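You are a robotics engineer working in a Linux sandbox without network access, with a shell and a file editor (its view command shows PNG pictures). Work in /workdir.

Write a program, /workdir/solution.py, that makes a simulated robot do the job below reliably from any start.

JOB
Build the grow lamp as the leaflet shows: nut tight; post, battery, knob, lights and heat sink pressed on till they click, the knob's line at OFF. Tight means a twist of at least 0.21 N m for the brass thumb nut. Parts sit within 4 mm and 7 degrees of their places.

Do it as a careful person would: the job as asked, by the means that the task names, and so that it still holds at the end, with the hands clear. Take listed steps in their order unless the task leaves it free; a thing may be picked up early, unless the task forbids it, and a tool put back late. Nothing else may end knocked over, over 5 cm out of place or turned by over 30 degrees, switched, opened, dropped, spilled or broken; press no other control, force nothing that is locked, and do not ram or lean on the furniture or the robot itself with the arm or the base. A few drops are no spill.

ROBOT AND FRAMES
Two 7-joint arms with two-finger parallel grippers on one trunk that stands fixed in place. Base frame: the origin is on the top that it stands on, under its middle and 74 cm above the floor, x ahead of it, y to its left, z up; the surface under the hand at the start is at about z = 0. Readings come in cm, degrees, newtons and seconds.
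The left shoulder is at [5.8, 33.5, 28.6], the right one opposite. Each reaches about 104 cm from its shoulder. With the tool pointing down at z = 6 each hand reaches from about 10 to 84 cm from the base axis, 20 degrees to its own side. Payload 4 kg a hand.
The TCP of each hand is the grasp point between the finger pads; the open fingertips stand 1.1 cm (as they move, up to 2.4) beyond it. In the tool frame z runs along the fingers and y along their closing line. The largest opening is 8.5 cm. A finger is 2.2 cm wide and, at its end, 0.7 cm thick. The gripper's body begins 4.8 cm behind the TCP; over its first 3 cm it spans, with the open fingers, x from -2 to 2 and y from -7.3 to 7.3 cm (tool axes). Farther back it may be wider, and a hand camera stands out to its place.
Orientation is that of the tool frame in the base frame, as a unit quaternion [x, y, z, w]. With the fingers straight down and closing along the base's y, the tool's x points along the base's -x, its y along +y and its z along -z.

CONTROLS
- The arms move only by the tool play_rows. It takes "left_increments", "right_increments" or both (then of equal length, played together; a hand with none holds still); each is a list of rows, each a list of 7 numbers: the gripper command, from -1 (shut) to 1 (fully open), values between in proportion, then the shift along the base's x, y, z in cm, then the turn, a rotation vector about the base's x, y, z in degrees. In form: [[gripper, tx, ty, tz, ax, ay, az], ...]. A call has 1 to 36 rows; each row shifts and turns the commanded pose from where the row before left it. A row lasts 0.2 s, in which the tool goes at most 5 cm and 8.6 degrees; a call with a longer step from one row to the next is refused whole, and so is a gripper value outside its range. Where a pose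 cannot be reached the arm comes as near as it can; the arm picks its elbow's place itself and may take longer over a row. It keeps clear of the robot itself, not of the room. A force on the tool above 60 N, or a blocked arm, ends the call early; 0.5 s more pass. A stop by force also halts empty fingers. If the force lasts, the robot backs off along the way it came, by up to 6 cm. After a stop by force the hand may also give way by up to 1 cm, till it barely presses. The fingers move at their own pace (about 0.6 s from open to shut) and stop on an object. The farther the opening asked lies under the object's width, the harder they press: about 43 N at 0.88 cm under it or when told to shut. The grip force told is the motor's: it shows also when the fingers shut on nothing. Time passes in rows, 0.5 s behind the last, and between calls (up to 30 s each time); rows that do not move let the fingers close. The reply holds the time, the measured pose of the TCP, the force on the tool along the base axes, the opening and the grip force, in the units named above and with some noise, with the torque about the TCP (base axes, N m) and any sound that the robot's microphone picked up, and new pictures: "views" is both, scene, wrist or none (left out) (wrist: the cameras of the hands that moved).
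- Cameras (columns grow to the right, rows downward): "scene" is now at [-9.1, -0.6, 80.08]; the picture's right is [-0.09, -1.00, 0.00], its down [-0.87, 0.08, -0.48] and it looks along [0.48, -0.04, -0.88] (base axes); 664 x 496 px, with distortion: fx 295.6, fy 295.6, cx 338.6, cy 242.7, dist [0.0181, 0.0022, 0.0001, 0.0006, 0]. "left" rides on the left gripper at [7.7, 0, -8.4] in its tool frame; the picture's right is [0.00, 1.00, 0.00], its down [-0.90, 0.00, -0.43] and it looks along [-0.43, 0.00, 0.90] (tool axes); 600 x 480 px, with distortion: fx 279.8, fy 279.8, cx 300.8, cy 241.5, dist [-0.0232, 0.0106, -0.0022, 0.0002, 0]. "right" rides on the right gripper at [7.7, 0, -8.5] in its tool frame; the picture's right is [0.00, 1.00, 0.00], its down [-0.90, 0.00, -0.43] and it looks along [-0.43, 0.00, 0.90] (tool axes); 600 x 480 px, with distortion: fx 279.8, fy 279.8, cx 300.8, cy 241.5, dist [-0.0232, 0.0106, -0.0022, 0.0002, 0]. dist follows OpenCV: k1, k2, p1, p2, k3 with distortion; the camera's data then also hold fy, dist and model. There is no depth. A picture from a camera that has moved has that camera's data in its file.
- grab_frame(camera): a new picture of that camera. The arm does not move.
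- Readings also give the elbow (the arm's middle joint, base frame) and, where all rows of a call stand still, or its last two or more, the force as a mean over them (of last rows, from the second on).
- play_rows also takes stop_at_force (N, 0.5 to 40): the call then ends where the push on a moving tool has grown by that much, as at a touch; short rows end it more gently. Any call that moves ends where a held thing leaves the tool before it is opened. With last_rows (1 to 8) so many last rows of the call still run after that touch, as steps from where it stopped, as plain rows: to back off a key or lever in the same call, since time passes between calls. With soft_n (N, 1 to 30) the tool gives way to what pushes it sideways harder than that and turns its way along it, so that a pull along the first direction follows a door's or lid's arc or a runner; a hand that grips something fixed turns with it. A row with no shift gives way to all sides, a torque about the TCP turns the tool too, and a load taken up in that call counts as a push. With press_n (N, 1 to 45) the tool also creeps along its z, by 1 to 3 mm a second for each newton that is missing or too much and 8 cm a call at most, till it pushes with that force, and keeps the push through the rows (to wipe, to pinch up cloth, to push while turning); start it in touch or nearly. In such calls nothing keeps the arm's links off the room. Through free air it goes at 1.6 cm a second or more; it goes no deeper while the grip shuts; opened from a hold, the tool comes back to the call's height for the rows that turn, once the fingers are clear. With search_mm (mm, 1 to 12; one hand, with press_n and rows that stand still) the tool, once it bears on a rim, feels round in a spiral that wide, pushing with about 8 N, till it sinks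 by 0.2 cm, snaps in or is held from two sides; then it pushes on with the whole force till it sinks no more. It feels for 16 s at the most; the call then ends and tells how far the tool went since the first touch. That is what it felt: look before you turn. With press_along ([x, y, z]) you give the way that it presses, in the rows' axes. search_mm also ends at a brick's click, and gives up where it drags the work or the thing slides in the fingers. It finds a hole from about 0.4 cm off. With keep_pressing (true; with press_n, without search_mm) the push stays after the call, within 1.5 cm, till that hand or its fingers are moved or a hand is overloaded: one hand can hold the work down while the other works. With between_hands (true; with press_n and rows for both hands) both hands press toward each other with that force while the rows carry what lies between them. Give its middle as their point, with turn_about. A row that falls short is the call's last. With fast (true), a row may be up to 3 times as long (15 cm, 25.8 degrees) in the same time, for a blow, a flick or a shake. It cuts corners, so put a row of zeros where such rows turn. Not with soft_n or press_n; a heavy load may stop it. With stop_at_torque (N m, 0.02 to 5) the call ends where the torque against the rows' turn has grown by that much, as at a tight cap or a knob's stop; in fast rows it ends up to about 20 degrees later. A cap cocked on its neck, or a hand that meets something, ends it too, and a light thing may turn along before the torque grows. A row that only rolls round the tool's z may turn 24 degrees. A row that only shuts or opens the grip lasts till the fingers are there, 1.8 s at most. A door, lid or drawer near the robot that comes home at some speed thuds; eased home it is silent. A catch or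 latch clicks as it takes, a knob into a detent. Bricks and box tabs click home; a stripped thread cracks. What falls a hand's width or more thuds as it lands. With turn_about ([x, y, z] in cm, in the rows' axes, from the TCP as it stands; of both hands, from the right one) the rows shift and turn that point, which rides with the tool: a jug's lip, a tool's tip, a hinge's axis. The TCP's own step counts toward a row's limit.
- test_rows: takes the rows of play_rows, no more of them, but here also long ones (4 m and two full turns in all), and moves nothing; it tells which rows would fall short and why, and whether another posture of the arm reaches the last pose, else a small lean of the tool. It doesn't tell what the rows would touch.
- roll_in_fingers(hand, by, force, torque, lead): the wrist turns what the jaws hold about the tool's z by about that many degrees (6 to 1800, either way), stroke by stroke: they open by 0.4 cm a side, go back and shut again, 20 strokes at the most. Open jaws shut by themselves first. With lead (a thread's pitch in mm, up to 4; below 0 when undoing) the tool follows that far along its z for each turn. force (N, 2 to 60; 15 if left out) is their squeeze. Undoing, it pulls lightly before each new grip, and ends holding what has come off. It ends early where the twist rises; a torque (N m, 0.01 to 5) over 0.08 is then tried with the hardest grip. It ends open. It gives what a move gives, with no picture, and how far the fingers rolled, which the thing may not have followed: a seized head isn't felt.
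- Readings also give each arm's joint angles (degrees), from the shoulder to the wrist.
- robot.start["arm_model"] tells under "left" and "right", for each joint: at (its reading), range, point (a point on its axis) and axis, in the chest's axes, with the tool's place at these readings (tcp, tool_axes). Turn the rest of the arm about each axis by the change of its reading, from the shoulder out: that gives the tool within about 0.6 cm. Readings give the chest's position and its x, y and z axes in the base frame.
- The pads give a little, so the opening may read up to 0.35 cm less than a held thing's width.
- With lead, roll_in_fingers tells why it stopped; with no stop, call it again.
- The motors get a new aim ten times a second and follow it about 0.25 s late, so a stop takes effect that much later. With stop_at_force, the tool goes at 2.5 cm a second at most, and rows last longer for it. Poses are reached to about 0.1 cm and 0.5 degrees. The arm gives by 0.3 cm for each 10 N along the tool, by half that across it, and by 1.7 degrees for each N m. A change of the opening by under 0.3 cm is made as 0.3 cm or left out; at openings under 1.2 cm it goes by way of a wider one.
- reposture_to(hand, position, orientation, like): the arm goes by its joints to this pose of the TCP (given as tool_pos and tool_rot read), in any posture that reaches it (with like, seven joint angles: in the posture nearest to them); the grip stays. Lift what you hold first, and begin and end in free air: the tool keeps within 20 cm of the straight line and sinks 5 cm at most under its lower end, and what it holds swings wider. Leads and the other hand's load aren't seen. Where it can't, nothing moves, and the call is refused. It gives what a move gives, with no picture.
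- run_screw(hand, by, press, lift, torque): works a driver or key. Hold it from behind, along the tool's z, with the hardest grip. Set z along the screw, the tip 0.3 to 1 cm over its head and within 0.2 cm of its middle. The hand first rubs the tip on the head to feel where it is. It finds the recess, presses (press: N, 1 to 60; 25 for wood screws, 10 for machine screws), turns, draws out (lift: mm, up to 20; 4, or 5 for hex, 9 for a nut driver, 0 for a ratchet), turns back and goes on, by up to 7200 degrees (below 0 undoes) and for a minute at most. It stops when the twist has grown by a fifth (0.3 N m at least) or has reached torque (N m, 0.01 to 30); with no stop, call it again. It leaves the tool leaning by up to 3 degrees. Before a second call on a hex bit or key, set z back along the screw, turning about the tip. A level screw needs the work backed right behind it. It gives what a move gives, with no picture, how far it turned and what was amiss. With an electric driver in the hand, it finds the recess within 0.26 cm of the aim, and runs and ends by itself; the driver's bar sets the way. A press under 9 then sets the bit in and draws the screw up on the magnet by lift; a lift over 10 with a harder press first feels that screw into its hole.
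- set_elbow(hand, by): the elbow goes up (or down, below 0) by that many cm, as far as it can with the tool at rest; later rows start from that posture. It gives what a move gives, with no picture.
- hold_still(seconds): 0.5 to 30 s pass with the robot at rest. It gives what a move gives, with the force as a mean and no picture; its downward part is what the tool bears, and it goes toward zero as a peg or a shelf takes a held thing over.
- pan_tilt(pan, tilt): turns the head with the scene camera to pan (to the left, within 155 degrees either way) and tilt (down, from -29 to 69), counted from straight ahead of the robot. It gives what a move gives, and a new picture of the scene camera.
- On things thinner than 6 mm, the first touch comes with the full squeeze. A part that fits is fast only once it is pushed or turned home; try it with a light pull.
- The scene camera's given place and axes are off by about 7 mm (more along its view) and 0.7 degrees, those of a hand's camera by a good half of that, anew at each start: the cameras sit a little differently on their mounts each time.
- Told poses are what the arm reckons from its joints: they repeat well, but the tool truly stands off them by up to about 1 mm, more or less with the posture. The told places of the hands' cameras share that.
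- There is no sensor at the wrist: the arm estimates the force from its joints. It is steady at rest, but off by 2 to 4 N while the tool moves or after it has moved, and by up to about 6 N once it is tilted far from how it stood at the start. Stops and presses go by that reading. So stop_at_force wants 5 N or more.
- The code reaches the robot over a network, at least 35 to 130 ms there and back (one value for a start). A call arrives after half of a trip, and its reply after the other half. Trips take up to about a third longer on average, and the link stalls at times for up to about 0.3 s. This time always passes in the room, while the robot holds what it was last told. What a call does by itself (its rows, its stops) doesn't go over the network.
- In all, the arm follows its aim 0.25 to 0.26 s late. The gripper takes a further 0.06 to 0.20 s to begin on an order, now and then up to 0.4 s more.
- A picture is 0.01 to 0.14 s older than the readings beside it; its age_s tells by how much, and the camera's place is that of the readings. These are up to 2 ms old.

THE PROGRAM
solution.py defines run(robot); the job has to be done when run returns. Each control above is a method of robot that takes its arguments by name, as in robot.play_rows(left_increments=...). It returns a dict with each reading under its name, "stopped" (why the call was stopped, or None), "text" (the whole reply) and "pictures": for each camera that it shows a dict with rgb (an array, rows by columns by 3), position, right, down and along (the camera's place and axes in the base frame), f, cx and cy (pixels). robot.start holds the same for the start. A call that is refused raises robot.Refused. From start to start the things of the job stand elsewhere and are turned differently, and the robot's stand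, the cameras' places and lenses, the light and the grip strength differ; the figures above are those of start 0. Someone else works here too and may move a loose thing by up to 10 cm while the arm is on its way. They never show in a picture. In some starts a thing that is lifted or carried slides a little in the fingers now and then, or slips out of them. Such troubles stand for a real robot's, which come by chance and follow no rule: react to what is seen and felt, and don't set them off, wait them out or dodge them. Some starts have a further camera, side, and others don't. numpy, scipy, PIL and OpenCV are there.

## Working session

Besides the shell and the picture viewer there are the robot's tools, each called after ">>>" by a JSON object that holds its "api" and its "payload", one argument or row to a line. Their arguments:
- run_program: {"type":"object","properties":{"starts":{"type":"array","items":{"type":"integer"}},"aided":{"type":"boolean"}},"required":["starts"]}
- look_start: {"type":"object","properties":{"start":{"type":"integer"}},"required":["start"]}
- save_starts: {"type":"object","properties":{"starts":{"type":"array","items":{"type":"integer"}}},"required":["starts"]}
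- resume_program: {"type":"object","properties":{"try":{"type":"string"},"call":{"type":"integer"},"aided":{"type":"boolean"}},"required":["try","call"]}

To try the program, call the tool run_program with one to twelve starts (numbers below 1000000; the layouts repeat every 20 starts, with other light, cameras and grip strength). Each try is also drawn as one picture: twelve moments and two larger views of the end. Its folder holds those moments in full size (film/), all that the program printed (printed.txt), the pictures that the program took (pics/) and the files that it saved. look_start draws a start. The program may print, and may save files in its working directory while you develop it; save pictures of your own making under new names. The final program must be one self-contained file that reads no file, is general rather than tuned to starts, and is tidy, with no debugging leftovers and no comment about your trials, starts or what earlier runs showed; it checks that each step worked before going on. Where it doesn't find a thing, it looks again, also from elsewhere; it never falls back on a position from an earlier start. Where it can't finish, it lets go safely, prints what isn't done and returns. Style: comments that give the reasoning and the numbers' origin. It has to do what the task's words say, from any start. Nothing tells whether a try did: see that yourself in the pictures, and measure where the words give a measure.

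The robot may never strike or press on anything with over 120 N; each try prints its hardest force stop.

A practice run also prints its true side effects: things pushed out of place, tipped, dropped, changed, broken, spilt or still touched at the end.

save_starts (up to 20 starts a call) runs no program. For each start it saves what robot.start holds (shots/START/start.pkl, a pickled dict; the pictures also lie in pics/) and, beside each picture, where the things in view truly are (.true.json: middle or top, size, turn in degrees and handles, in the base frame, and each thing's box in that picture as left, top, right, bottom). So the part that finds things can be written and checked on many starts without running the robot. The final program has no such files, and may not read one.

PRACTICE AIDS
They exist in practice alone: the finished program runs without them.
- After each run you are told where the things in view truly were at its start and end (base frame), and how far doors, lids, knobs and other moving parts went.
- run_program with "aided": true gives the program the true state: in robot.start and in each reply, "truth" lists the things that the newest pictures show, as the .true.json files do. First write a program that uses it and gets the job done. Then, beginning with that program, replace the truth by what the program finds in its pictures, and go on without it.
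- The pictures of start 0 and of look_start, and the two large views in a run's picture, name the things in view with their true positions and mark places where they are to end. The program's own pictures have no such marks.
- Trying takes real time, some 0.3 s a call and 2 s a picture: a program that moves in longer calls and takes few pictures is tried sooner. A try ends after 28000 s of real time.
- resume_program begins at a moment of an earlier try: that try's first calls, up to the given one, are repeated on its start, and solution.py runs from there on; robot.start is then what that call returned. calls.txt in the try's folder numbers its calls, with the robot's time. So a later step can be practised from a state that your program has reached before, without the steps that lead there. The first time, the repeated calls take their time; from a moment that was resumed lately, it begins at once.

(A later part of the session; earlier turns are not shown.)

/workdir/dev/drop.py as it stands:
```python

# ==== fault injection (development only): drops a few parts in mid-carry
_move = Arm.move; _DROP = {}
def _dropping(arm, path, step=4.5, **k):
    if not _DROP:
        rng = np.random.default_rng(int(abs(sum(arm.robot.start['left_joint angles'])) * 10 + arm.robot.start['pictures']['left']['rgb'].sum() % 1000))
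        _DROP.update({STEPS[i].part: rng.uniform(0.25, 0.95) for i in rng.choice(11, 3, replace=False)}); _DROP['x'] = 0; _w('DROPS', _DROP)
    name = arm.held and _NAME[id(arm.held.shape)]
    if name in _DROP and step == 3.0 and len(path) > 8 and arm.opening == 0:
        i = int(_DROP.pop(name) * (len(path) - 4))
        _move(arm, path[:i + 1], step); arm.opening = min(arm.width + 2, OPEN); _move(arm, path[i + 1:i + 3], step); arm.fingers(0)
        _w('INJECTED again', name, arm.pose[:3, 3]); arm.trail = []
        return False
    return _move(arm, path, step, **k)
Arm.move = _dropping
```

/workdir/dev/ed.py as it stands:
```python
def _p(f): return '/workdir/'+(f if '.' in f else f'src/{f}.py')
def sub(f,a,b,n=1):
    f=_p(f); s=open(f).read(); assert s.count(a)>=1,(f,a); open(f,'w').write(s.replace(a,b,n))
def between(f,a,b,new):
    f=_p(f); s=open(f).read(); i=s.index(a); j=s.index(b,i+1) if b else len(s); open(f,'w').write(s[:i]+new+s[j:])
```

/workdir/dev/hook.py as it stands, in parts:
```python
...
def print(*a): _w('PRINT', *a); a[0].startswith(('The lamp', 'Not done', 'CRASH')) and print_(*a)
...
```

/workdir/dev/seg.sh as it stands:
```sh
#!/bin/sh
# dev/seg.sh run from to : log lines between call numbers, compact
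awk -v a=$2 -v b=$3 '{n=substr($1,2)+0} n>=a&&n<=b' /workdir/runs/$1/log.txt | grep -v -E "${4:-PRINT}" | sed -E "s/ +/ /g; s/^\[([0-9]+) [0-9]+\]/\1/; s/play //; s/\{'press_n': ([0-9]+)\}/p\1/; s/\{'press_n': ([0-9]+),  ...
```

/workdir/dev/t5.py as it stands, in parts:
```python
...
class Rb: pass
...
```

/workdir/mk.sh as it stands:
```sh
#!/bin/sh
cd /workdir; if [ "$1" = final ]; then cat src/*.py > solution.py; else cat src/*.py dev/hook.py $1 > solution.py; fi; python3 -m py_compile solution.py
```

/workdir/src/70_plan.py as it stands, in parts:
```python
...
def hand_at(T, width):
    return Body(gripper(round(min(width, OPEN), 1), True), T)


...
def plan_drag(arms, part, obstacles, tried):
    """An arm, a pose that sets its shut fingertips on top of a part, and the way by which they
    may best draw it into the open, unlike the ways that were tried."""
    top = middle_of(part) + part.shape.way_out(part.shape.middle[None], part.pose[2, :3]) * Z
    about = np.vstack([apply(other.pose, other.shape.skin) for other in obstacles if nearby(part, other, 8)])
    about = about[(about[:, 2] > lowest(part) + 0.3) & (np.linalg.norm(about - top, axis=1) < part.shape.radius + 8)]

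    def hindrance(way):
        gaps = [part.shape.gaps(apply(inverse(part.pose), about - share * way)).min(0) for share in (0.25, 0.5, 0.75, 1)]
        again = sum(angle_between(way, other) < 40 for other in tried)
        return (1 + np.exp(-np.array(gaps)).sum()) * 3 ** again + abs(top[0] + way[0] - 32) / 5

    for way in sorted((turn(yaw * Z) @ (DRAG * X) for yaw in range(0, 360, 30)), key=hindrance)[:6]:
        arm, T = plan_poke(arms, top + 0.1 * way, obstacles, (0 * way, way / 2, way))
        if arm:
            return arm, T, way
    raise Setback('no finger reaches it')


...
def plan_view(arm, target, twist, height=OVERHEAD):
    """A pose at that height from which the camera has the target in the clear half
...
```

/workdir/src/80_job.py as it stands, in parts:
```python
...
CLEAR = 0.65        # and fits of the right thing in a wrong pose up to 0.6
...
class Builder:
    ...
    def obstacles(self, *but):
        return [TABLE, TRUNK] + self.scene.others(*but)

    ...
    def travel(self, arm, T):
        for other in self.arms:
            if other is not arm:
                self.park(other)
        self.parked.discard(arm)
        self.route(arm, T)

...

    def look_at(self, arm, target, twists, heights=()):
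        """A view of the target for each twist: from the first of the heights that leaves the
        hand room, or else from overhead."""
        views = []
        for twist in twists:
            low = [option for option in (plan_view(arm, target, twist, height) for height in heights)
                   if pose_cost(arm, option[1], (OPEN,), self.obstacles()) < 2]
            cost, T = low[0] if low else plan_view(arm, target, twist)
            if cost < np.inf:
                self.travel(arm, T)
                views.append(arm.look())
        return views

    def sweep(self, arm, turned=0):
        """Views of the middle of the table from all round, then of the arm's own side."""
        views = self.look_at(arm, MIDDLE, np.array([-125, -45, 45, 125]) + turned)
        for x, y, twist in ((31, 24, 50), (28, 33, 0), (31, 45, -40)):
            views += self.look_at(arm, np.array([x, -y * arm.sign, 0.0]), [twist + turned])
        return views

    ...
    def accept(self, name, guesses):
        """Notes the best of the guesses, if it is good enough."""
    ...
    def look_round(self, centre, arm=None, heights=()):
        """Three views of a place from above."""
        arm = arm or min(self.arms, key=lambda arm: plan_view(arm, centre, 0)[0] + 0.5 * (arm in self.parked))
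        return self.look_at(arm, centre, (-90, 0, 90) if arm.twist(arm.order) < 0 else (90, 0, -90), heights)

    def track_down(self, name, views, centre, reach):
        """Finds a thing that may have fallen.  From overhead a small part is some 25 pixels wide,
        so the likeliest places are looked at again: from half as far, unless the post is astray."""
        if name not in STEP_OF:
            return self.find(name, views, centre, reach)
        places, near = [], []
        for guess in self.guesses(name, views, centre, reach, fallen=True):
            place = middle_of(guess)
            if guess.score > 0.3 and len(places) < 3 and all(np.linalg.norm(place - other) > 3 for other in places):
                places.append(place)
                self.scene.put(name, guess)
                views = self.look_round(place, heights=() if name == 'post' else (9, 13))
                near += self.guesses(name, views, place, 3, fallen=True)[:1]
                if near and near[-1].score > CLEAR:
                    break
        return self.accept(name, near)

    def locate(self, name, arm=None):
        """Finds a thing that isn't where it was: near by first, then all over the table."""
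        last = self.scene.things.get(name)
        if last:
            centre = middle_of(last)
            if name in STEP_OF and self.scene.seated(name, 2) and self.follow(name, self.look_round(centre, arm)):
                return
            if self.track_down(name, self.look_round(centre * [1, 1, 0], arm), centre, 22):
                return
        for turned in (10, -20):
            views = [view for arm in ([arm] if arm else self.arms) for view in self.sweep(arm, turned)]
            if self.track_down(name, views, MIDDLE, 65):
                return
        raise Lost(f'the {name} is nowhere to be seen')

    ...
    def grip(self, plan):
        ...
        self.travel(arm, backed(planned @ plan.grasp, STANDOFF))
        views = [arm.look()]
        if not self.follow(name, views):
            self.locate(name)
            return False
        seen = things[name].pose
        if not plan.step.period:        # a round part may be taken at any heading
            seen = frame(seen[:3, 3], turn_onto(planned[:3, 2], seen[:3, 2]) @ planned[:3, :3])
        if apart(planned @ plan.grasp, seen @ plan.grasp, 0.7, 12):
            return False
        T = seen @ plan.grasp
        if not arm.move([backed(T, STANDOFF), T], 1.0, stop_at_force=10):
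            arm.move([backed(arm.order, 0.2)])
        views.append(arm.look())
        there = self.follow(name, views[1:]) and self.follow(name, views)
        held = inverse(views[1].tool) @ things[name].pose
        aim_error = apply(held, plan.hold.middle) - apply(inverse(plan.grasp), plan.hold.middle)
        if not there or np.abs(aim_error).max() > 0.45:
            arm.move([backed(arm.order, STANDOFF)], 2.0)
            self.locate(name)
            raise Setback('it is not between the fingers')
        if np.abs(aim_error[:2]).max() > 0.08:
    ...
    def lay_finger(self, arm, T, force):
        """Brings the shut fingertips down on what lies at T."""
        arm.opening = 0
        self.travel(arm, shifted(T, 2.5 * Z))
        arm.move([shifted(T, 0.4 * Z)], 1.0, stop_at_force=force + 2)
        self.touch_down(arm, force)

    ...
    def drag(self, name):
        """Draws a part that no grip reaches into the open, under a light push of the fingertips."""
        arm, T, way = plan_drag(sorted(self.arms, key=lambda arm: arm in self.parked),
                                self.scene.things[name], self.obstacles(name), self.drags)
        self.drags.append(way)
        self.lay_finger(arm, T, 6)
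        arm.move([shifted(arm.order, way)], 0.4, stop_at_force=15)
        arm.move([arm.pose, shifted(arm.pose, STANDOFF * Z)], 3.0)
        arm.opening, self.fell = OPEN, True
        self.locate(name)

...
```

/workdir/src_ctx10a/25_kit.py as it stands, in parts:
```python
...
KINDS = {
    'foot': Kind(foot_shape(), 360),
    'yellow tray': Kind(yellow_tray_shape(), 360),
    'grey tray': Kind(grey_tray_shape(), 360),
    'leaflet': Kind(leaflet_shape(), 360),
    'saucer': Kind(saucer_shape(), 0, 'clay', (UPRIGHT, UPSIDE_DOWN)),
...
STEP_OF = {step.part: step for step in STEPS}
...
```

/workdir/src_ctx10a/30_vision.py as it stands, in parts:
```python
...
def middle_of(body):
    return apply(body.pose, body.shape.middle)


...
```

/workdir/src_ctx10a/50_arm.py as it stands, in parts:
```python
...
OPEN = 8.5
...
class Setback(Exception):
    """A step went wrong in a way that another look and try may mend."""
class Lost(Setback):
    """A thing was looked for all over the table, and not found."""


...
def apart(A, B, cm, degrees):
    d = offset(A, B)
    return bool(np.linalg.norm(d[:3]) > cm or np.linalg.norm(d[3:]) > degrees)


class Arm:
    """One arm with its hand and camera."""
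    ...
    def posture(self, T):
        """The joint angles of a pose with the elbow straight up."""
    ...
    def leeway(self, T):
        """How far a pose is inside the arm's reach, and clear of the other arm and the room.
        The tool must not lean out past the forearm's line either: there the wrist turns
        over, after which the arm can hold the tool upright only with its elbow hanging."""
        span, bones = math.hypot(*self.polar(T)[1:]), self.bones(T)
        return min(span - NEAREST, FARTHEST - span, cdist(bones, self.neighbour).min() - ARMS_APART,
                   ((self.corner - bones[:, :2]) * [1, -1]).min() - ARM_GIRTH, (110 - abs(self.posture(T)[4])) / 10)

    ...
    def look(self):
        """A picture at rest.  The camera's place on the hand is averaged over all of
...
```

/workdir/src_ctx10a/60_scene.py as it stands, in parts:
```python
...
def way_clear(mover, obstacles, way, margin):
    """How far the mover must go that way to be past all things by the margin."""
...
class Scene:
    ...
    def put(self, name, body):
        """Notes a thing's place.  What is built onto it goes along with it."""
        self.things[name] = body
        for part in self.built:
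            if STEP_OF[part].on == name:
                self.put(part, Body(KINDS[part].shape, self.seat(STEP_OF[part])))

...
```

>>> {"api": "resume_program", "payload": {
  "try": "032_start46",
  "call": 253,
  "aided": true
}}

```text
start 46: the program ran to its end; ended at 1056 s after 88 calls; force stops 0; side effects: none; picture: runs/034_start46/film.png
truly, at the start (base frame, cm): lamp foot middle [30.2, -8.3, 2.3], turned -4.0 degrees; clay saucer middle [35.5, 32.1, 1.4], turned -87.0 degrees; white lamp head middle [37.5, -30.9, 1.4], turned -90.0 degrees; black spacer middle [20.4, 32.9, 0.8], turned -87.0 degrees; green battery middle [21.0, 20.0, 1.8], turned -87.0 degrees; timer knob middle [26.6, 32.7, 1.3], turned -87.0 degrees; square lamp post middle [30.9, 21.9, 8.7], turned -87.0 degrees; brass thumb nut middle [20.7, 26.9, 1.1], turned -87.0 degrees; red plug-in light middle [21.5, -24.5, 1.5], turned -90.0 degrees; blue plug-in light middle [19.2, -38.5, 1.5], turned -85.0 degrees; white plug-in light middle [24.6, -46.5, 1.1], turned 131.0 degrees; black heat sink middle [29.2, -31.0, 1.6], turned -90.0 degrees; grow lamp leaflet middle [56.3, -3.2, 13.3], turned -91.0 degrees; yellow lamp tray middle [28.7, 27.3, 1.7], turned -87.0 degrees; grey lamp tray middle [30.0, -31.0, 0.7], turned -90.0 degrees
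truly, at the end (base frame, cm): lamp foot middle [29.9, -8.7, 2.3], turned -6.0 degrees; clay saucer middle [31.5, -6.9, 2.2], turned -77.0 degrees; white lamp head middle [29.0, -6.2, 14.7], turned -7.0 degrees; green battery middle [22.0, -12.1, 2.6], turned 174.0 degrees; timer knob middle [37.9, -13.8, 2.1], turned -6.0 degrees; square lamp post middle [21.7, -5.4, 9.5], turned 84.0 degrees; brass thumb nut middle [21.7, -5.4, 17.2], turned -91.0 degrees; red plug-in light middle [27.8, -6.1, 15.2], turned -33.0 degrees; blue plug-in light middle [19.2, -38.6, 1.5], turned -85.0 degrees; white plug-in light middle [24.6, -46.5, 1.1], turned 131.0 degrees; black heat sink middle [29.2, -31.0, 1.6], turned -90.0 degrees; blue towel middle [21.9, 52.0, 2.0], its own corners [[20.0, 52.3, 0.1], [13.5, 47.8, 1.2], [30.0, 46.6, 1.5], [36.3, 48.4, 0.1]], 21% lying open; grow lamp leaflet middle [56.3, -3.2, 13.3], turned -91.0 degrees; grey lamp tray middle [30.0, -31.0, 0.7], turned -90.0 degrees; yellow lamp tray middle [28.7, 27.3, 1.7], turned -87.0 degrees
The lamp: step done
```

```bash
cd /workdir/dev; sh seg.sh 034_start46 0 60 "PRINT" 170 | head -50
```

```text
0 RESUME 032_start46 253 red light 0.03650281539872886
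6 search red light 3 [25.62 -29.51 1.53] y-36.0 t59.2 s0.61 | [25.41 -29.74 1.38] y0.0 t0.0 s0.60 T[25.6 -29.4 1.6] y-128 t60
12 search red light 3 [25.61 -29.45 1.47] y-35.4 t59.5 s0.67 | [25.43 -29.75 1.11] y0.3 t0.1 s0.51 T[25.6 -29.4 1.6] y-128 t60
12 == NOGRIP red light
12 == DRAG left [25.27 -29.25 5.5] slant 0 [-3.46 2. 0.]
15 l {'press_n': 6.0} [25.34 -29.4 5.56] F [-0.5 0.6 5.8] w 0.0
16 l {'press_n': 6.0} [25.34 -29.4 5.56] F [-0.6 0.6 5.9] w 0.0
24 search red light 3 [23.97 -28.7 1.62] y-42.8 t90.0 s0.73 | [23.97 -28.7 1.62] y-40.3 t90.0 s0.70 T[24.0 -28.6 1.7] y-44 t90
30 search red light 3 [23.98 -28.68 1.61] y-43.5 t90.1 s0.70 | [23.82 -28.79 1.17] y-2.8 t0.1 s0.37 T[24.0 -28.6 1.7] y-44 t90
30 again red light T[24.0 -28.6 1.7] y-44 t90 cpu 77 mb 198
30 == PLAN red light left DETOUR cost 1.2 slant 0 open 4.4
32 red light 1 ok [24.01 -28.68 1.68] y-44.0 t90.0 s0.68 T[24.0 -28.6 1.7] y-44 t90
34 red light 1 ok [24. -28.67 1.68] y-43.6 t90.1 s0.68 T[24.0 -28.6 1.7] y-44 t90
34 red light 2 ok [23.99 -28.68 1.66] y-43.9 t90.1 s0.69 T[24.0 -28.6 1.7] y-44 t90
38 held [24.1 -28.66 2.66] y-43.5 t90.4 s0.72 tool [0.61 0.05 1.96] T[24.1 -28.6 2.7] y-44 t90
40 held [37.9 -28.08 3.67] y150.8 t90.4 s0.61 tool [0.61 0.06 1.98] T[38.0 -28.0 3.7] y150 t89
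42 l {'press_n': 6.0} [38.39 -27.58 3.61] F [-2.3 3.5 6.2] w 2.57
43 l {'press_n': 6.0} [38.4 -27.62 3.61] F [-2.0 2.7 5.9] w 2.57
45 again red light T[38.1 -28.1 1.7] y149 t90 cpu 81 mb 198
45 == PLAN red light left DETOUR cost 5.7 slant 45 open 4.4
47 red light 1 ok [38.11 -28.1 1.69] y149.3 t90.1 s0.77 T[38.1 -28.1 1.7] y149 t90
49 red light 1 ok [38.08 -28.12 1.7] y148.9 t90.1 s0.86 T[38.1 -28.1 1.7] y149 t90
49 red light 2 ok [38.08 -28.12 1.67] y148.9 t90.2 s0.82 T[38.1 -28.1 1.7] y149 t90
52 held [38.05 -28.12 2.62] y149.0 t90.3 s0.80 tool [0.19 -0. 2.09] T[38.1 -28.1 2.6] y149 t90
54 held [37.98 -37.01 3.44] y-10.5 t0.3 s0.73 tool [0.19 0.02 2.1] T[38.0 -37.0 3.5] y-21 t0
56 l {'press_n': 6.0} [38.27 -35.63 3.11] F [-4.6 4.7 5.7] w 2.57
58 again red light T[38.0 -37.0 1.5] y-21 t0 cpu 89 mb 198
58 == PLAN red light right direct cost 0.9 slant 0 open 4.4
```

>>> {"api": "resume_program", "payload": {
  "try": "032_start51",
  "call": 162,
  "aided": true
}}

```text
start 51: the program ran to its end; ended at 652 s after 66 calls; force stops 0; side effects: none; picture: runs/035_start51/film.png
truly, at the start (base frame, cm): lamp foot middle [25.4, -5.6, 2.3], turned -162.0 degrees; clay saucer middle [35.4, 31.4, 1.4], turned -87.0 degrees; white lamp head middle [37.5, -30.9, 1.4], turned -90.0 degrees; black spacer middle [20.4, 32.2, 0.8], turned -87.0 degrees; green battery middle [21.0, 19.2, 1.8], turned -87.0 degrees; timer knob middle [26.6, 32.0, 1.3], turned -87.0 degrees; square lamp post middle [30.9, 21.2, 8.7], turned -87.0 degrees; brass thumb nut middle [20.7, 26.2, 1.1], turned -87.0 degrees; red plug-in light middle [21.5, -24.5, 1.5], turned -90.0 degrees; blue plug-in light middle [23.2, -32.9, 1.5], turned 18.0 degrees; white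 plug-in light middle [23.8, -48.5, 1.1], turned 124.0 degrees; black heat sink middle [29.6, -32.4, 1.6], turned 81.0 degrees; grow lamp leaflet middle [55.5, -2.0, 13.3], turned -90.0 degrees; yellow lamp tray middle [28.7, 26.6, 1.7], turned -87.0 degrees; grey lamp tray middle [30.0, -31.0, 0.7], turned -90.0 degrees
truly, at the end (base frame, cm): lamp foot middle [25.4, -5.6, 2.3], turned -162.0 degrees; clay saucer middle [24.7, -8.1, 2.2], turned 127.0 degrees; white lamp head middle [27.2, -7.6, 14.5], turned -162.0 degrees; black spacer middle [20.4, 32.2, 0.8], turned -87.0 degrees; green battery middle [31.2, 0.7, 2.6], turned -162.0 degrees; timer knob middle [16.0, -4.3, 2.1], turned -161.0 degrees; square lamp post middle [34.3, -5.3, 9.5], turned -72.0 degrees; brass thumb nut middle [20.7, 26.2, 1.1], turned -87.0 degrees; red plug-in light middle [21.5, -24.5, 1.5], turned -90.0 degrees; blue plug-in light middle [23.2, -32.9, 1.5], turned 18.0 degrees; white plug-in light middle [23.8, -48.5, 1.1], turned 124.0 degrees; black heat sink middle [29.6, -32.4, 1.6], turned 81.0 degrees; grow lamp leaflet middle [55.5, -2.0, 13.3], turned -90.0 degrees; tube plug middle [49.3, -62.0, 0.7], turned 90.0 degrees; tube plug middle [49.3, -63.9, 0.7], turned 90.0 degrees; tube plug middle [49.3, -65.8, 0.7], turned 90.0 degrees
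The lamp: step done
```

>>> {"api": "resume_program", "payload": {
  "try": "032_start53",
  "call": 257,
  "aided": true
}}

```text
start 53: the program ran to its end; ended at 731 s after 30 calls; force stops 0; side effects: lamp post is still touched; picture: runs/036_start53/film.png
truly, at the start (base frame, cm): lamp foot middle [30.1, -8.1, 2.3], turned 169.0 degrees; clay saucer middle [37.0, 26.5, 1.4], turned -90.0 degrees; white lamp head middle [37.5, -35.9, 1.4], turned -90.0 degrees; black spacer middle [22.0, 28.0, 0.8], turned -90.0 degrees; green battery middle [22.0, 15.0, 1.8], turned -90.0 degrees; timer knob middle [28.2, 27.5, 1.3], turned -90.0 degrees; square lamp post middle [32.0, 16.5, 8.7], turned -90.0 degrees; brass thumb nut middle [22.0, 22.0, 1.1], turned -90.0 degrees; red plug-in light middle [21.5, -29.5, 1.5], turned -90.0 degrees; blue plug-in light middle [21.5, -36.0, 1.5], turned -90.0 degrees; black heat sink middle [29.2, -36.0, 1.6], turned -90.0 degrees; grow lamp leaflet middle [56.1, -12.6, 13.3], turned -90.0 degrees; yellow lamp tray middle [30.0, 22.0, 1.7], turned -90.0 degrees; grey lamp tray middle [30.0, -36.0, 0.7], turned -90.0 degrees
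truly, at the end (base frame, cm): lamp foot middle [30.1, -8.2, 2.3], turned 169.0 degrees; clay saucer middle [28.3, -9.8, 2.2], turned -72.0 degrees; white lamp head middle [30.6, -10.9, 14.4], turned 170.0 degrees; black spacer middle [38.0, -12.2, 16.2], turned -12.0 degrees; green battery middle [38.2, -5.5, 2.6], turned 169.0 degrees; timer knob middle [22.5, -2.4, 2.1], turned 168.0 degrees; square lamp post middle [37.9, -12.2, 9.5], turned 80.0 degrees; brass thumb nut middle [37.5, -9.1, 2.3], turned 18.0 degrees; red plug-in light middle [21.5, -29.5, 1.5], turned -90.0 degrees; blue plug-in light middle [21.5, -36.0, 1.5], turned -90.0 degrees; black heat sink middle [29.2, -36.0, 1.6], turned -90.0 degrees; grow lamp leaflet middle [56.1, -12.6, 13.3], turned -90.0 degrees; grey lamp tray middle [30.0, -36.0, 0.7], turned -90.0 degrees; blue towel middle [21.9, 47.0, 2.0], its own corners [[20.0, 47.3, 0.1], [13.5, 42.8, 1.2], [30.0, 41.6, 1.5], [36.3, 43.4, 0.1]], 21% lying open; yellow lamp tray middle [30.0, 22.0, 1.7], turned -90.0 degrees
Not done the nut could not be put on
```

>>> {"api": "resume_program", "payload": {
  "try": "032_start40",
  "call": 380,
  "aided": true
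}}

```text
start 40: the program ran to its end; ended at 1614 s after 149 calls; force stops 0; side effects: none; picture: runs/037_start40/film.png
truly, at the start (base frame, cm): lamp foot middle [28.2, -2.4, 2.3], turned -117.0 degrees; clay saucer middle [37.0, 31.5, 1.4], turned -90.0 degrees; white lamp head middle [37.5, -30.9, 1.4], turned -90.0 degrees; black spacer middle [22.0, 33.0, 0.8], turned -90.0 degrees; green battery middle [22.0, 20.0, 1.8], turned -90.0 degrees; timer knob middle [28.2, 32.5, 1.3], turned -90.0 degrees; square lamp post middle [32.0, 21.5, 8.7], turned -90.0 degrees; brass thumb nut middle [22.0, 27.0, 1.1], turned -90.0 degrees; red plug-in light middle [21.5, -24.5, 1.5], turned -90.0 degrees; blue plug-in light middle [21.5, -31.0, 1.5], turned -90.0 degrees; white plug-in light middle [18.6, -36.9, 1.5], turned -101.0 degrees; black heat sink middle [27.5, -28.8, 1.6], turned -82.0 degrees; grow lamp leaflet middle [55.5, -2.0, 13.3], turned -90.0 degrees; grey lamp tray middle [30.0, -31.0, 0.7], turned -90.0 degrees; yellow lamp tray middle [30.0, 27.0, 1.7], turned -90.0 degrees; blue towel middle [21.9, 52.0, 2.0], its own corners [[20.0, 52.3, 0.1], [13.4, 47.8, 1.2], [30.0, 46.6, 1.5], [36.3, 48.4, 0.1]], 21% lying open
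truly, at the end (base frame, cm): lamp foot middle [28.3, -2.5, 2.3], turned -117.0 degrees; clay saucer middle [29.4, -4.7, 2.2], turned 104.0 degrees; white lamp head middle [30.9, -2.6, 14.7], turned -118.0 degrees; green battery middle [28.0, 6.1, 2.6], turned -117.0 degrees; timer knob middle [20.6, -8.1, 2.1], turned -117.0 degrees; square lamp post middle [34.4, 3.9, 9.5], turned 152.0 degrees; brass thumb nut middle [34.4, 3.9, 17.2], turned -86.0 degrees; black heat sink middle [29.7, -4.9, 16.3], turned 62.0 degrees; grow lamp leaflet middle [55.5, -2.0, 13.3], turned -90.0 degrees; tube plug middle [49.3, -62.0, 0.7], turned 90.0 degrees; tube plug middle [49.3, -63.9, 0.7], turned 90.0 degrees; tube plug middle [49.3, -65.8, 0.7], turned 90.0 degrees; tube plug middle [49.3, -67.7, 0.7], turned 90.0 degrees; tube plug middle [49.3, -69.6, 0.7], turned 90.0 degrees; drip tube middle [21.5, -62.0, 0.2]; tube plug middle [49.3, -71.5, 0.7], turned 90.0 degrees
The lamp: step done
```

```bash
cd /workdir/dev; sh seg.sh 036_start53 0 60 "XXX" 200 | head -40; echo; sh seg.sh 035_start51 0 70 "PRINT|held|ok " 150 | grep -E "search|==|!!|again|DONE"; echo; sh seg.sh 037_start40 0 160 "PRINT|held|ok " 150 | grep -E "search|==|!!|again|DONE|ENDED"
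```

```text
0 RESUME 032_start53 257 nut 0.061231056256181006
6 search nut 3 [38.02 -9.04 1.92] y-0.9 t0.0 s0.66 | [37.97 -9.12 1.93] y-0.7 t180.0 s0.57 T[37.8 -9.2 2.3] y8 t34
12 search nut 3 [37.89 -9.26 2.13] y-5.5 t32.5 s0.76 | [38.04 -9.03 1.88] y-0.3 t0.0 s0.60 T[37.8 -9.2 2.3] y8 t34
12 == NOGRIP nut
12 == DRAG right [37.74 -8. 5.44] slant 45 [-3.46 2. 0.]
15 r {'press_n': 6.0} [37.76 -7.92 5.29] F [-3.2 1.7 6.5] w 0.0
16 r {'press_n': 6.0} [37.76 -7.93 5.29] F [-2.9 2.1 4.5] w 0.0
24 search nut 3 [37.41 -8.92 1.89] y0.2 t0.0 s0.71 | [37.43 -8.98 1.97] y0.1 t180.0 s0.63 T[37.5 -9.1 2.3] y18 t33
30 search nut 3 [37.45 -8.89 1.91] y-0.6 t0.1 s0.66 | [37.46 -8.96 1.99] y-0.6 t179.9 s0.57 T[37.5 -9.1 2.3] y18 t33
30 again nut T[37.5 -9.1 2.3] y18 t33 cpu 91 mb 187
30 == NOGRIP nut
30 !! SETBACK in plan_drag no finger reaches it
30 PRINT nut: no finger reaches it
30 == NOGRIP nut
30 !! SETBACK in plan_drag no finger reaches it
30 PRINT nut: no finger reaches it
30 == NOGRIP nut
30 !! SETBACK in plan_drag no finger reaches it
30 PRINT nut: no finger reaches it
30 == NOGRIP nut
30 !! SETBACK in plan_drag no finger reaches it
30 PRINT nut: no finger reaches it
30 == NOGRIP nut
30 !! SETBACK in plan_drag no finger reaches it
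30 PRINT nut: no finger reaches it
30 == NOGRIP nut
30 !! SETBACK in plan_drag no finger reaches it
30 PRINT nut: no finger reaches it
30 == NOGRIP nut
30 !! SETBACK in plan_drag no finger reaches it
30 PRINT nut: no finger reaches it
30 == NOGRIP nut
30 !! SETBACK in plan_drag no finger reaches it
30 PRINT nut: no finger reaches it
30 == NOGRIP nut
30 !! SETBACK in plan_drag no finger reaches it
30 PRINT nut: no finger reaches it
30 == NOGRIP nut
30 !! SETBACK in plan_drag no finger reaches it
30 PRINT nut: no finger reaches it

6 search head 3 [28.43 -23.66 2.74] y-115.2 t45.8 s0.81 | [28.35 -23.56 1.82] y-113.0 t0.3 s0.38 T[28.4 -23.7 2.9] y-115 t45
12 search head 3 [28.42 -23.63 2.9] y-115.2 t46.0 s0.77 | [28.67 -23.29 1.43] y-112.2 t0.5 s0.25 T[28.4 -23.7 2.9] y-115 t45
12 == NOGRIP head
12 == DRAG left [28.42 -23.23 5.79] slant 0 [0. 4. 0.]
23 search head 3 [28.75 -23.48 2.75] y-119.4 t39.9 s0.80 | [28.83 -23.54 2.34] y-120.2 t1.2 s0.51 T[28.7 -23.5 2.9] y-119 t39
29 search head 3 [28.75 -23.42 2.81] y-119.4 t40.2 s0.69 | [29.19 -23.26 1.51] y-119.1 t0.3 s0.28 T[28.7 -23.5 2.9] y-119 t39
29 again head T[28.7 -23.5 2.9] y-119 t39 cpu 86 mb 206
29 == NOGRIP head
29 == DRAG left [29.1 -23.22 5.63] slant 0 [3.46 2. 0.]
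40 search head 3 [31. -22.67 3.02] y-106.1 t11.2 s0.84 | [31.01 -22.73 2.76] y-106.4 t2.3 s0.65 T[30.9 -22.7 3.1] y-106 t11
46 search head 3 [30.98 -22.64 3.14] y-106.0 t11.4 s0.86 | [30.99 -22.66 2.03] y-105.9 t176.5 s0.44 T[30.9 -22.7 3.1] y-106 t11
46 again head T[30.9 -22.7 3.1] y-106 t11 cpu 131 mb 207
46 == PLAN head left direct cost 1.5 slant 1 open 4.5
66 DONE head T[27.2 -7.6 14.5] y-162 t2 cpu 134 mb 207

6 search heat sink 3 [19.56 -26.97 2.17] y84.6 t13.3 s0.68 | [20.25 -26.79 3.08] y-95.4 t109.1 s0.58 T[19.6 -26.9 2.1] y-95 t13
12 search heat sink 3 [19.05 -26.94 1.78] y81.8 t0.9 s0.34 | [18.38 -26.81 2.71] y-82.4 t89.9 s0.28 T[19.6 -26.9 2.1] y-95 t13
18 search heat sink 3 [19.98 -27.03 3.07] y80.5 t20.9 s0.40 | [19.92 -27.28 1.52] y76.1 t0.6 s0.28 T[19.6 -26.9 2.1] y-95 t13
51 search heat sink 14 [19.53 -26.91 1.96] y84.5 t13.4 s0.64 | [20.35 -26.5 2.58] y86.0 t90.4 s0.41 T[19.6 -26.9 2.1] y-95 t13
58 search heat sink 3 [19.02 -26.94 1.81] y81.6 t0.7 s0.34 | [20.07 -27.58 2.81] y-97.0 t88.7 s0.29 T[19.6 -26.9 2.1] y-95 t13
64 search heat sink 3 [18.65 -26.86 2.17] y82.4 t21.1 s0.38 | [18.74 -26.27 2.67] y67.7 t90.0 s0.28 T[19.6 -26.9 2.1] y-95 t13
99 search heat sink 14 [19.54 -26.92 2.04] y84.6 t14.0 s0.70 | [20.37 -27.06 2.37] y-96.0 t89.9 s0.45 T[19.6 -26.9 2.1] y-95 t13
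106 search heat sink 3 [19.57 -26.97 1.81] y83.4 t2.2 s0.43 | [19.57 -26.85 2.64] y-97.9 t89.5 s0.27 T[19.6 -26.9 2.1] y-95 t13
106 == PLAN heat sink left direct cost 2.3 slant 0 open 6.5
109 MOVE ENDED [19.16 -26.82 3.85] [18.76 -26.85 7.78] [78.3 52.5 -7. 68.1 15.3 59.2 5.4]
112 MOVE ENDED [18.21 -26.83 11.93] [18.65 -26.85 8.02] [78.3 52.4 -7. 68. 15.3 59.5 5.4]
118 search heat sink 3 [19.53 -26.96 2.14] y84.7 t14.8 s0.69 | [19.42 -26.95 1.85] y84.1 t0.2 s0.57 T[19.6 -26.9 2.1] y-95 t13
124 search heat sink 3 [19.56 -26.98 1.77] y83.4 t2.1 s0.44 | [19.58 -26.83 2.67] y-105.2 t90.1 s0.27 T[19.6 -26.9 2.1] y-95 t13
130 search heat sink 3 [19.95 -27.04 3.08] y80.7 t20.9 s0.40 | [19.89 -27.3 1.54] y76.0 t0.7 s0.29 T[19.6 -26.9 2.1] y-95 t13
130 !! SETBACK in grip it is not between the fingers
130 == PLAN heat sink left direct cost 3.8 slant 0 open 6.5
149 DONE heat sink T[29.7 -4.9 16.3] y62 t0 cpu 175 mb 420
```

```bash
cd /workdir; ls runs/036_start53/film runs/036_start53/pics | head -50; python3 - <<'E'
import pickle
L=pickle.load(open('/workdir/runs/036_start53/log.pkl','rb'))
for i,(m,k,r) in enumerate(L):
    if i>=13: print(i,m[:4],r['right_tool_pos'],r['right_contact_force'],r['right_width'],r['right_joint angles'],r['stopped'])
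E
```

```text
runs/036_start53/film:
00_0s.png
01_32s.png
02_57s.png
03_84s.png
04_145s.png
05_193s.png
06_228s.png
07_297s.png
08_372s.png
09_460s.png
10_590s.png
11_731s.png

runs/036_start53/pics:
297_right.json
297_right.png
299_right.json
299_right.png
301_right.json
301_right.png
303_right.json
303_right.png
306_right.json
306_right.png
308_right.json
308_right.png
310_right.json
310_right.png
319_right.json
319_right.png
321_right.json
321_right.png
323_right.json
323_right.png
326_right.json
326_right.png
328_right.json
328_right.png
330_right.json
330_right.png
13 play [37.78, -8.1, 7.86] [-2.8, 0.6, 1.6] 0.0 [43.9, 59.2, -16.8, 74.8, 29.3, 92.9, 10.9] None
14 play [37.77, -8.01, 5.85] [-3.4, -1.0, -0.3] 0.0 [44.1, 61.1, -16.4, 74.7, 29.6, 91.1, 10.2] None
15 play [37.76, -7.92, 5.29] [-3.2, 1.7, 6.5] 0.0 [44.2, 61.7, -16.4, 74.6, 29.7, 90.5, 10.0] None
16 play [37.76, -7.93, 5.29] [-2.9, 2.1, 4.5] 0.0 [44.2, 61.7, -16.4, 74.7, 29.7, 90.5, 10.0] None
17 play [34.39, -5.97, 5.14] [-2.0, -0.9, 4.0] 0.0 [47.5, 61.6, -17.2, 75.5, 27.6, 90.6, 6.5] None
18 play [34.39, -6.03, 9.21] [-2.0, -0.4, 2.8] 0.0 [47.2, 57.6, -17.7, 75.6, 26.7, 94.1, 7.8] None
19 play [37.67, -8.95, 24.05] [-1.4, 1.5, 0.5] 8.52 [5.0, 21.6, -43.9, 99.5, 16.6, 65.5, 72.6] None
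20 play [37.67, -8.95, 24.03] [-1.3, 1.3, 0.5] 8.52 [5.1, 21.6, -43.9, 99.4, 16.6, 65.5, 72.6] None
21 play [38.28, -9.04, 24.02] [-2.3, -1.1, 0.7] 8.52 [19.1, 18.5, -22.9, 98.8, 7.9, 64.5, -7.9] None
22 play [38.28, -9.04, 24.03] [-2.4, -0.9, 0.8] 8.52 [19.1, 18.5, -22.9, 98.8, 7.9, 64.5, -7.9] None
23 play [38.16, -9.67, 24.04] [-3.4, 0.2, 0.1] 8.52 [31.7, 16.1, -5.2, 100.5, 1.6, 63.4, -90.7] None
24 play [38.16, -9.67, 24.03] [-3.3, 0.2, -0.1] 8.52 [31.7, 16.1, -5.2, 100.5, 1.6, 63.4, -90.7] None
25 play [37.36, -8.93, 24.03] [-0.7, 0.5, -1.5] 8.52 [32.9, 15.9, -5.6, 100.8, 1.8, 63.2, -91.9] None
26 play [37.36, -8.93, 24.02] [-0.5, 0.7, -1.7] 8.52 [32.9, 15.9, -5.6, 100.8, 1.7, 63.2, -91.9] None
27 play [37.4, -8.91, 24.01] [-1.6, 0.2, 0.5] 8.52 [19.0, 17.7, -24.1, 100.2, 8.1, 63.9, -8.1] None
28 play [37.4, -8.9, 24.01] [-1.8, 0.0, 0.5] 8.52 [19.0, 17.7, -24.1, 100.2, 8.1, 63.9, -8.1] None
29 play [39.16, -11.01, 13.03] [-0.5, 1.2, -1.1] 8.52 [5.4, 31.4, -39.6, 109.7, 26.2, 48.2, 68.7] None
30 play [39.11, -11.03, 12.98] [-0.8, 1.5, -0.4] 8.52 [5.4, 31.4, -39.6, 109.8, 26.2, 48.1, 68.6] None
```

View /workdir/runs/036_start53/film.png

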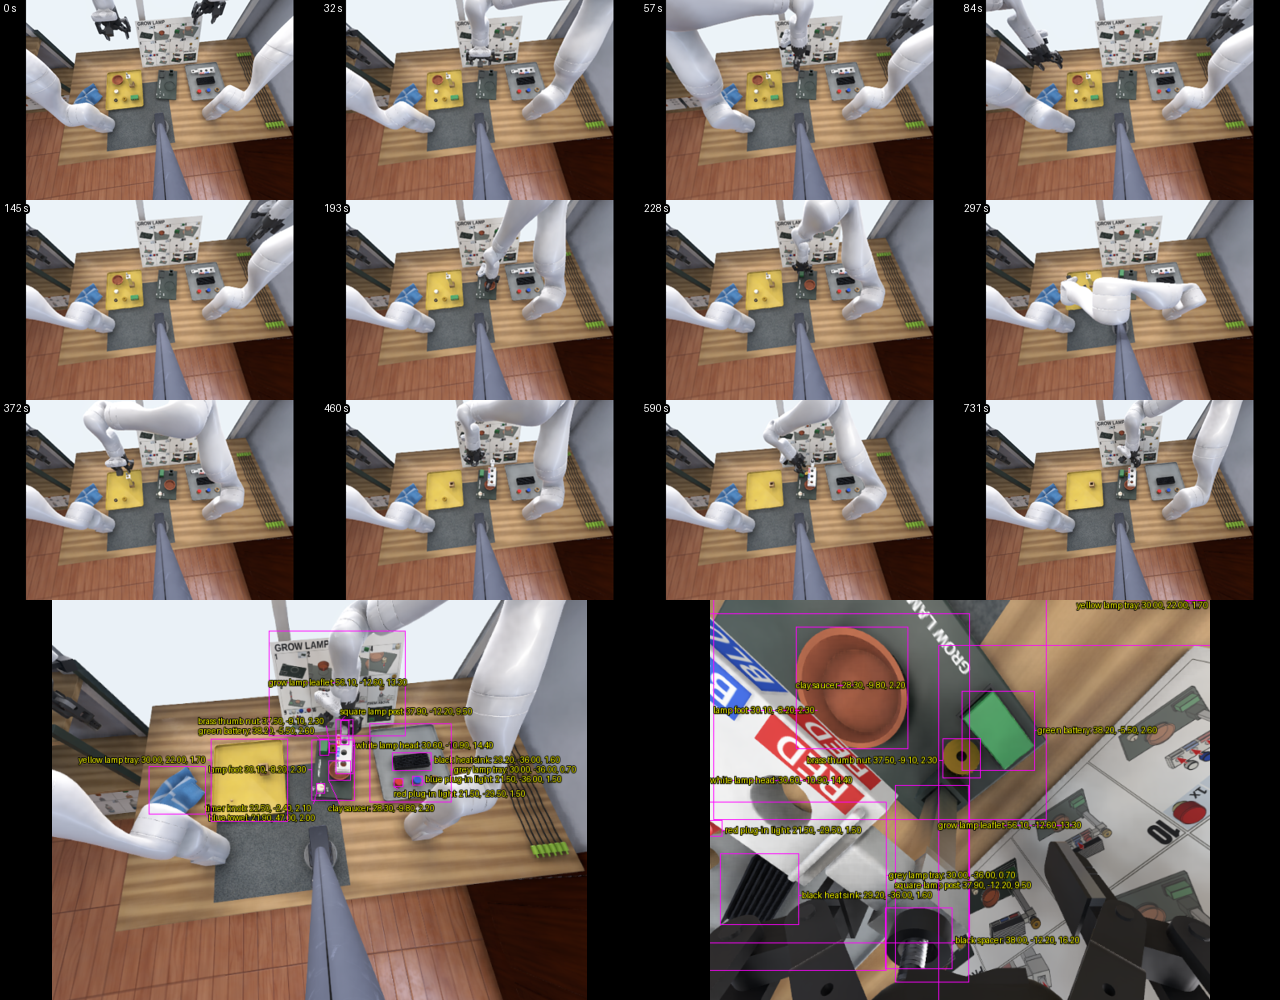

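```bash
cd /workdir/dev; sh seg.sh 037_start40 106 113 "XXX" 330; python3 - <<'E'
from t7 import *
L=pickle.load(open('/workdir/runs/037_start40/log.pkl','rb')); rb=Rb(); rb.start=pickle.load(open('/workdir/runs/032_start40/log.pkl','rb'))[0][2]; a=Arm(rb,'left')
for n in (108,109,112,133,135):
    a.reply=L[n][2]; T=a.pose; print(n,T[:3,3],'x',T[:3,0],'leeway',a.leeway(T),a.reply['left_elbow'],a.reply['right_elbow'],a.reply['right_tool_pos'],a.posture(T),a.joints)
print(L[109][2]['text'][:600])
E
```

```text
106 search heat sink 3 [19.57 -26.97 1.81] y83.4 t2.2 s0.43 | [19.57 -26.85 2.64] y-97.9 t89.5 s0.27 T[19.6 -26.9 2.1] y-95 t13
106 == PLAN heat sink left direct cost 2.3 slant 0 open 6.5
108 heat sink 1 ok [19.5 -26.83 2.04] y84.8 t10.6 s0.81 T[19.6 -26.9 2.1] y-95 t13
109 l {} left hand out of reach approached as far as the arm can: row 2 (row 2: the arm would meet the other arm; short by 0.3 cm and 3.0 degrees) [18.76 -26.85 7.78] F [-0.7 -0.6 -0.3] w 6.51
109 MOVE ENDED [19.16 -26.82 3.85] [18.76 -26.85 7.78] [78.3 52.5 -7. 68.1 15.3 59.2 5.4]
111 heat sink 1 ok [19.47 -26.85 2.06] y84.6 t10.6 s0.80 T[19.6 -26.9 2.1] y-95 t13
111 heat sink 2 ok [19.49 -26.84 2.05] y84.7 t10.6 s0.79 T[19.6 -26.9 2.1] y-95 t13
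112 l {} left hand out of reach approached as far as the arm can: row 1 (row 1: the arm would meet the other arm; short by 1.2 cm and 0.0 degrees) [18.65 -26.85 8.02] F [-1.7 -0.8 -0.9] w 6.51
112 MOVE ENDED [18.21 -26.83 11.93] [18.65 -26.85 8.02] [78.3 52.4 -7. 68. 15.3 59.5 5.4]
108 [ 19.59 -26.96   7.39] x [-0.12 -0.99 -0.  ] leeway 1.2286460834539472 [17.2, 0.7, 53.01] [13.1, -41.5, 69.18] [38.0, -56.99, 27.02] [77.22 53.87  0.   64.72 -0.01 61.66 19.59] [ 71.7  54.6 -11.8  64.4  10.8  62.1  13. ]
109 [ 18.76 -26.85   7.78] x [-0.1  -0.99 -0.01] leeway -2.1298538302973107 [13.31, 0.51, 54.3] [13.1, -41.5, 69.18] [37.99, -57.0, 27.0] [81.79 52.09  0.   68.45  8.91 58.35  9.37] [78.3 52.5 -7.  68.1 15.3 59.2  5.4]
112 [ 18.65 -26.85   8.02] x [-0.1  -0.99 -0.01] leeway -2.245897291320068 [13.31, 0.51, 54.3] [13.1, -41.5, 69.18] [37.99, -56.99, 27.01] [81.86 51.96  0.   68.24  8.79 58.8   9.41] [78.3 52.4 -7.  68.  15.3 59.5  5.4]
133 [ 19.45 -26.8    3.73] x [-0.09 -1.   -0.  ] leeway -1.5680658936499832 [14.11, -0.8, 52.41] [13.1, -41.5, 69.18] [37.99, -56.99, 27.01] [81.12 55.27  0.   69.98  9.39 53.48  8.82] [77.4 55.7 -7.3 69.7 16.9 54.4  4.1]
135 [ 19.23 -26.83   3.78] x [-0.1 -1.  -0. ] leeway -1.7447777658975578 [10.42, -1.29, 52.62] [13.1, -41.5, 69.18] [37.99, -56.99, 27.01] [81.36 55.17  0.   70.13  9.48 53.37  8.59] [83.6 55.2  4.8 70.1  4.5 53.2 11.9]
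time_s: 1490.5
left_tool_pos: [18.76, -26.85, 7.78]
left_tool_rot: [-0.669, 0.74, -0.047, 0.048]
left_contact_force: [-0.7, -0.6, -0.3]
left_moment: [0.17, -0.11, 0.18]
left_width: 6.51
left_grasp_force: 0.0
left_joint angles: [78.3, 52.5, -7.0, 68.1, 15.3, 59.2, 5.4]
left_elbow: [13.31, 0.51, 54.3]
left hand out of reach, approached as far as the arm can: row 2 (row 2: the arm would meet the other arm; short by 0.3 cm and 3.0 degrees)
right_tool_pos: [37.99, -57.0, 27.0]
right_tool_rot: [0.966, 0.258, -0.002, 0.0]
right_contact_force: [-0.1, -1.6, 2.1]
right_moment: [0.19, -0.09, -0.02]
right
```

```bash
cd /workdir/dev; python3 - <<'E'
from ed import *
between('80_job','    def look_at(','    def sweep(','''    def look_at(self, arm, target, twists, heights=()):
        """A view of the target for each twist: from the first of the heights at which the hand
        is well above everything, or else from overhead."""
        views = []
        for twist in twists:
            low = [(cost, T) for cost, T in (plan_view(arm, target, twist, height) for height in heights)
                   if cost < 2 and not any(way_clear(hand_at(T, width), self.obstacles(), Z, 2) for width in (0, OPEN))]
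            cost, T = low[0] if low else plan_view(arm, target, twist)
            if cost < np.inf:
                self.travel(arm, T)
                views.append(arm.look())
        return views

''')
between('80_job','    def track_down(','    def locate(','''    def track_down(self, name, views, centre, reach):
        """Finds a thing that may have fallen.  From overhead a small part is only some 25 pixels
        wide, so its likeliest places are looked at again from half as far."""
        guesses, places, near = self.guesses(name, views, centre, reach, fallen=name in STEP_OF), [], []
        if KINDS[name].shape.radius > 3.5:
            return self.accept(name, guesses)
        for guess in guesses:
            place = middle_of(guess)
            if guess.score > 0.3 and len(places) < 3 and all(np.linalg.norm(place - other) > 3 for other in places):
                places.append(place)
                self.scene.put(name, guess)
                near += self.guesses(name, self.look_round(place, heights=(9, 13, 18)), place, 3, fallen=True)[:1]
                if near and near[-1].score > CLEAR:
                    break
        return self.accept(name, near)

''')
sub('80_job','''        if apart(planned @ plan.grasp, seen @ plan.grasp, 0.7, 12):
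            return False
        T = seen @ plan.grasp
''','''        T = seen @ plan.grasp
        if apart(planned @ plan.grasp, T, 0.7, 12) or arm.leeway(T) < -0.5:
            return False
''')
sub('70_plan',"key=hindrance)[:6]:","key=hindrance):")
sub('70_plan',"""            return arm, T, way
    raise Setback('no finger reaches it')
""","""            return arm, T, way
    raise Lost('no finger reaches it')
""")
sub('50_arm','''    """A thing was looked for all over the table, and not found."""''','''    """A thing is not to be found anywhere on the table, or lies where no finger reaches."""''')
sub('80_job',"self.lay_finger(arm, T, 6)","self.lay_finger(arm, T, min(4 + 2 * len(self.drags), 10))")
E
cd ..; ./mk.sh dev/drop.py
```

```text
(no output)
```

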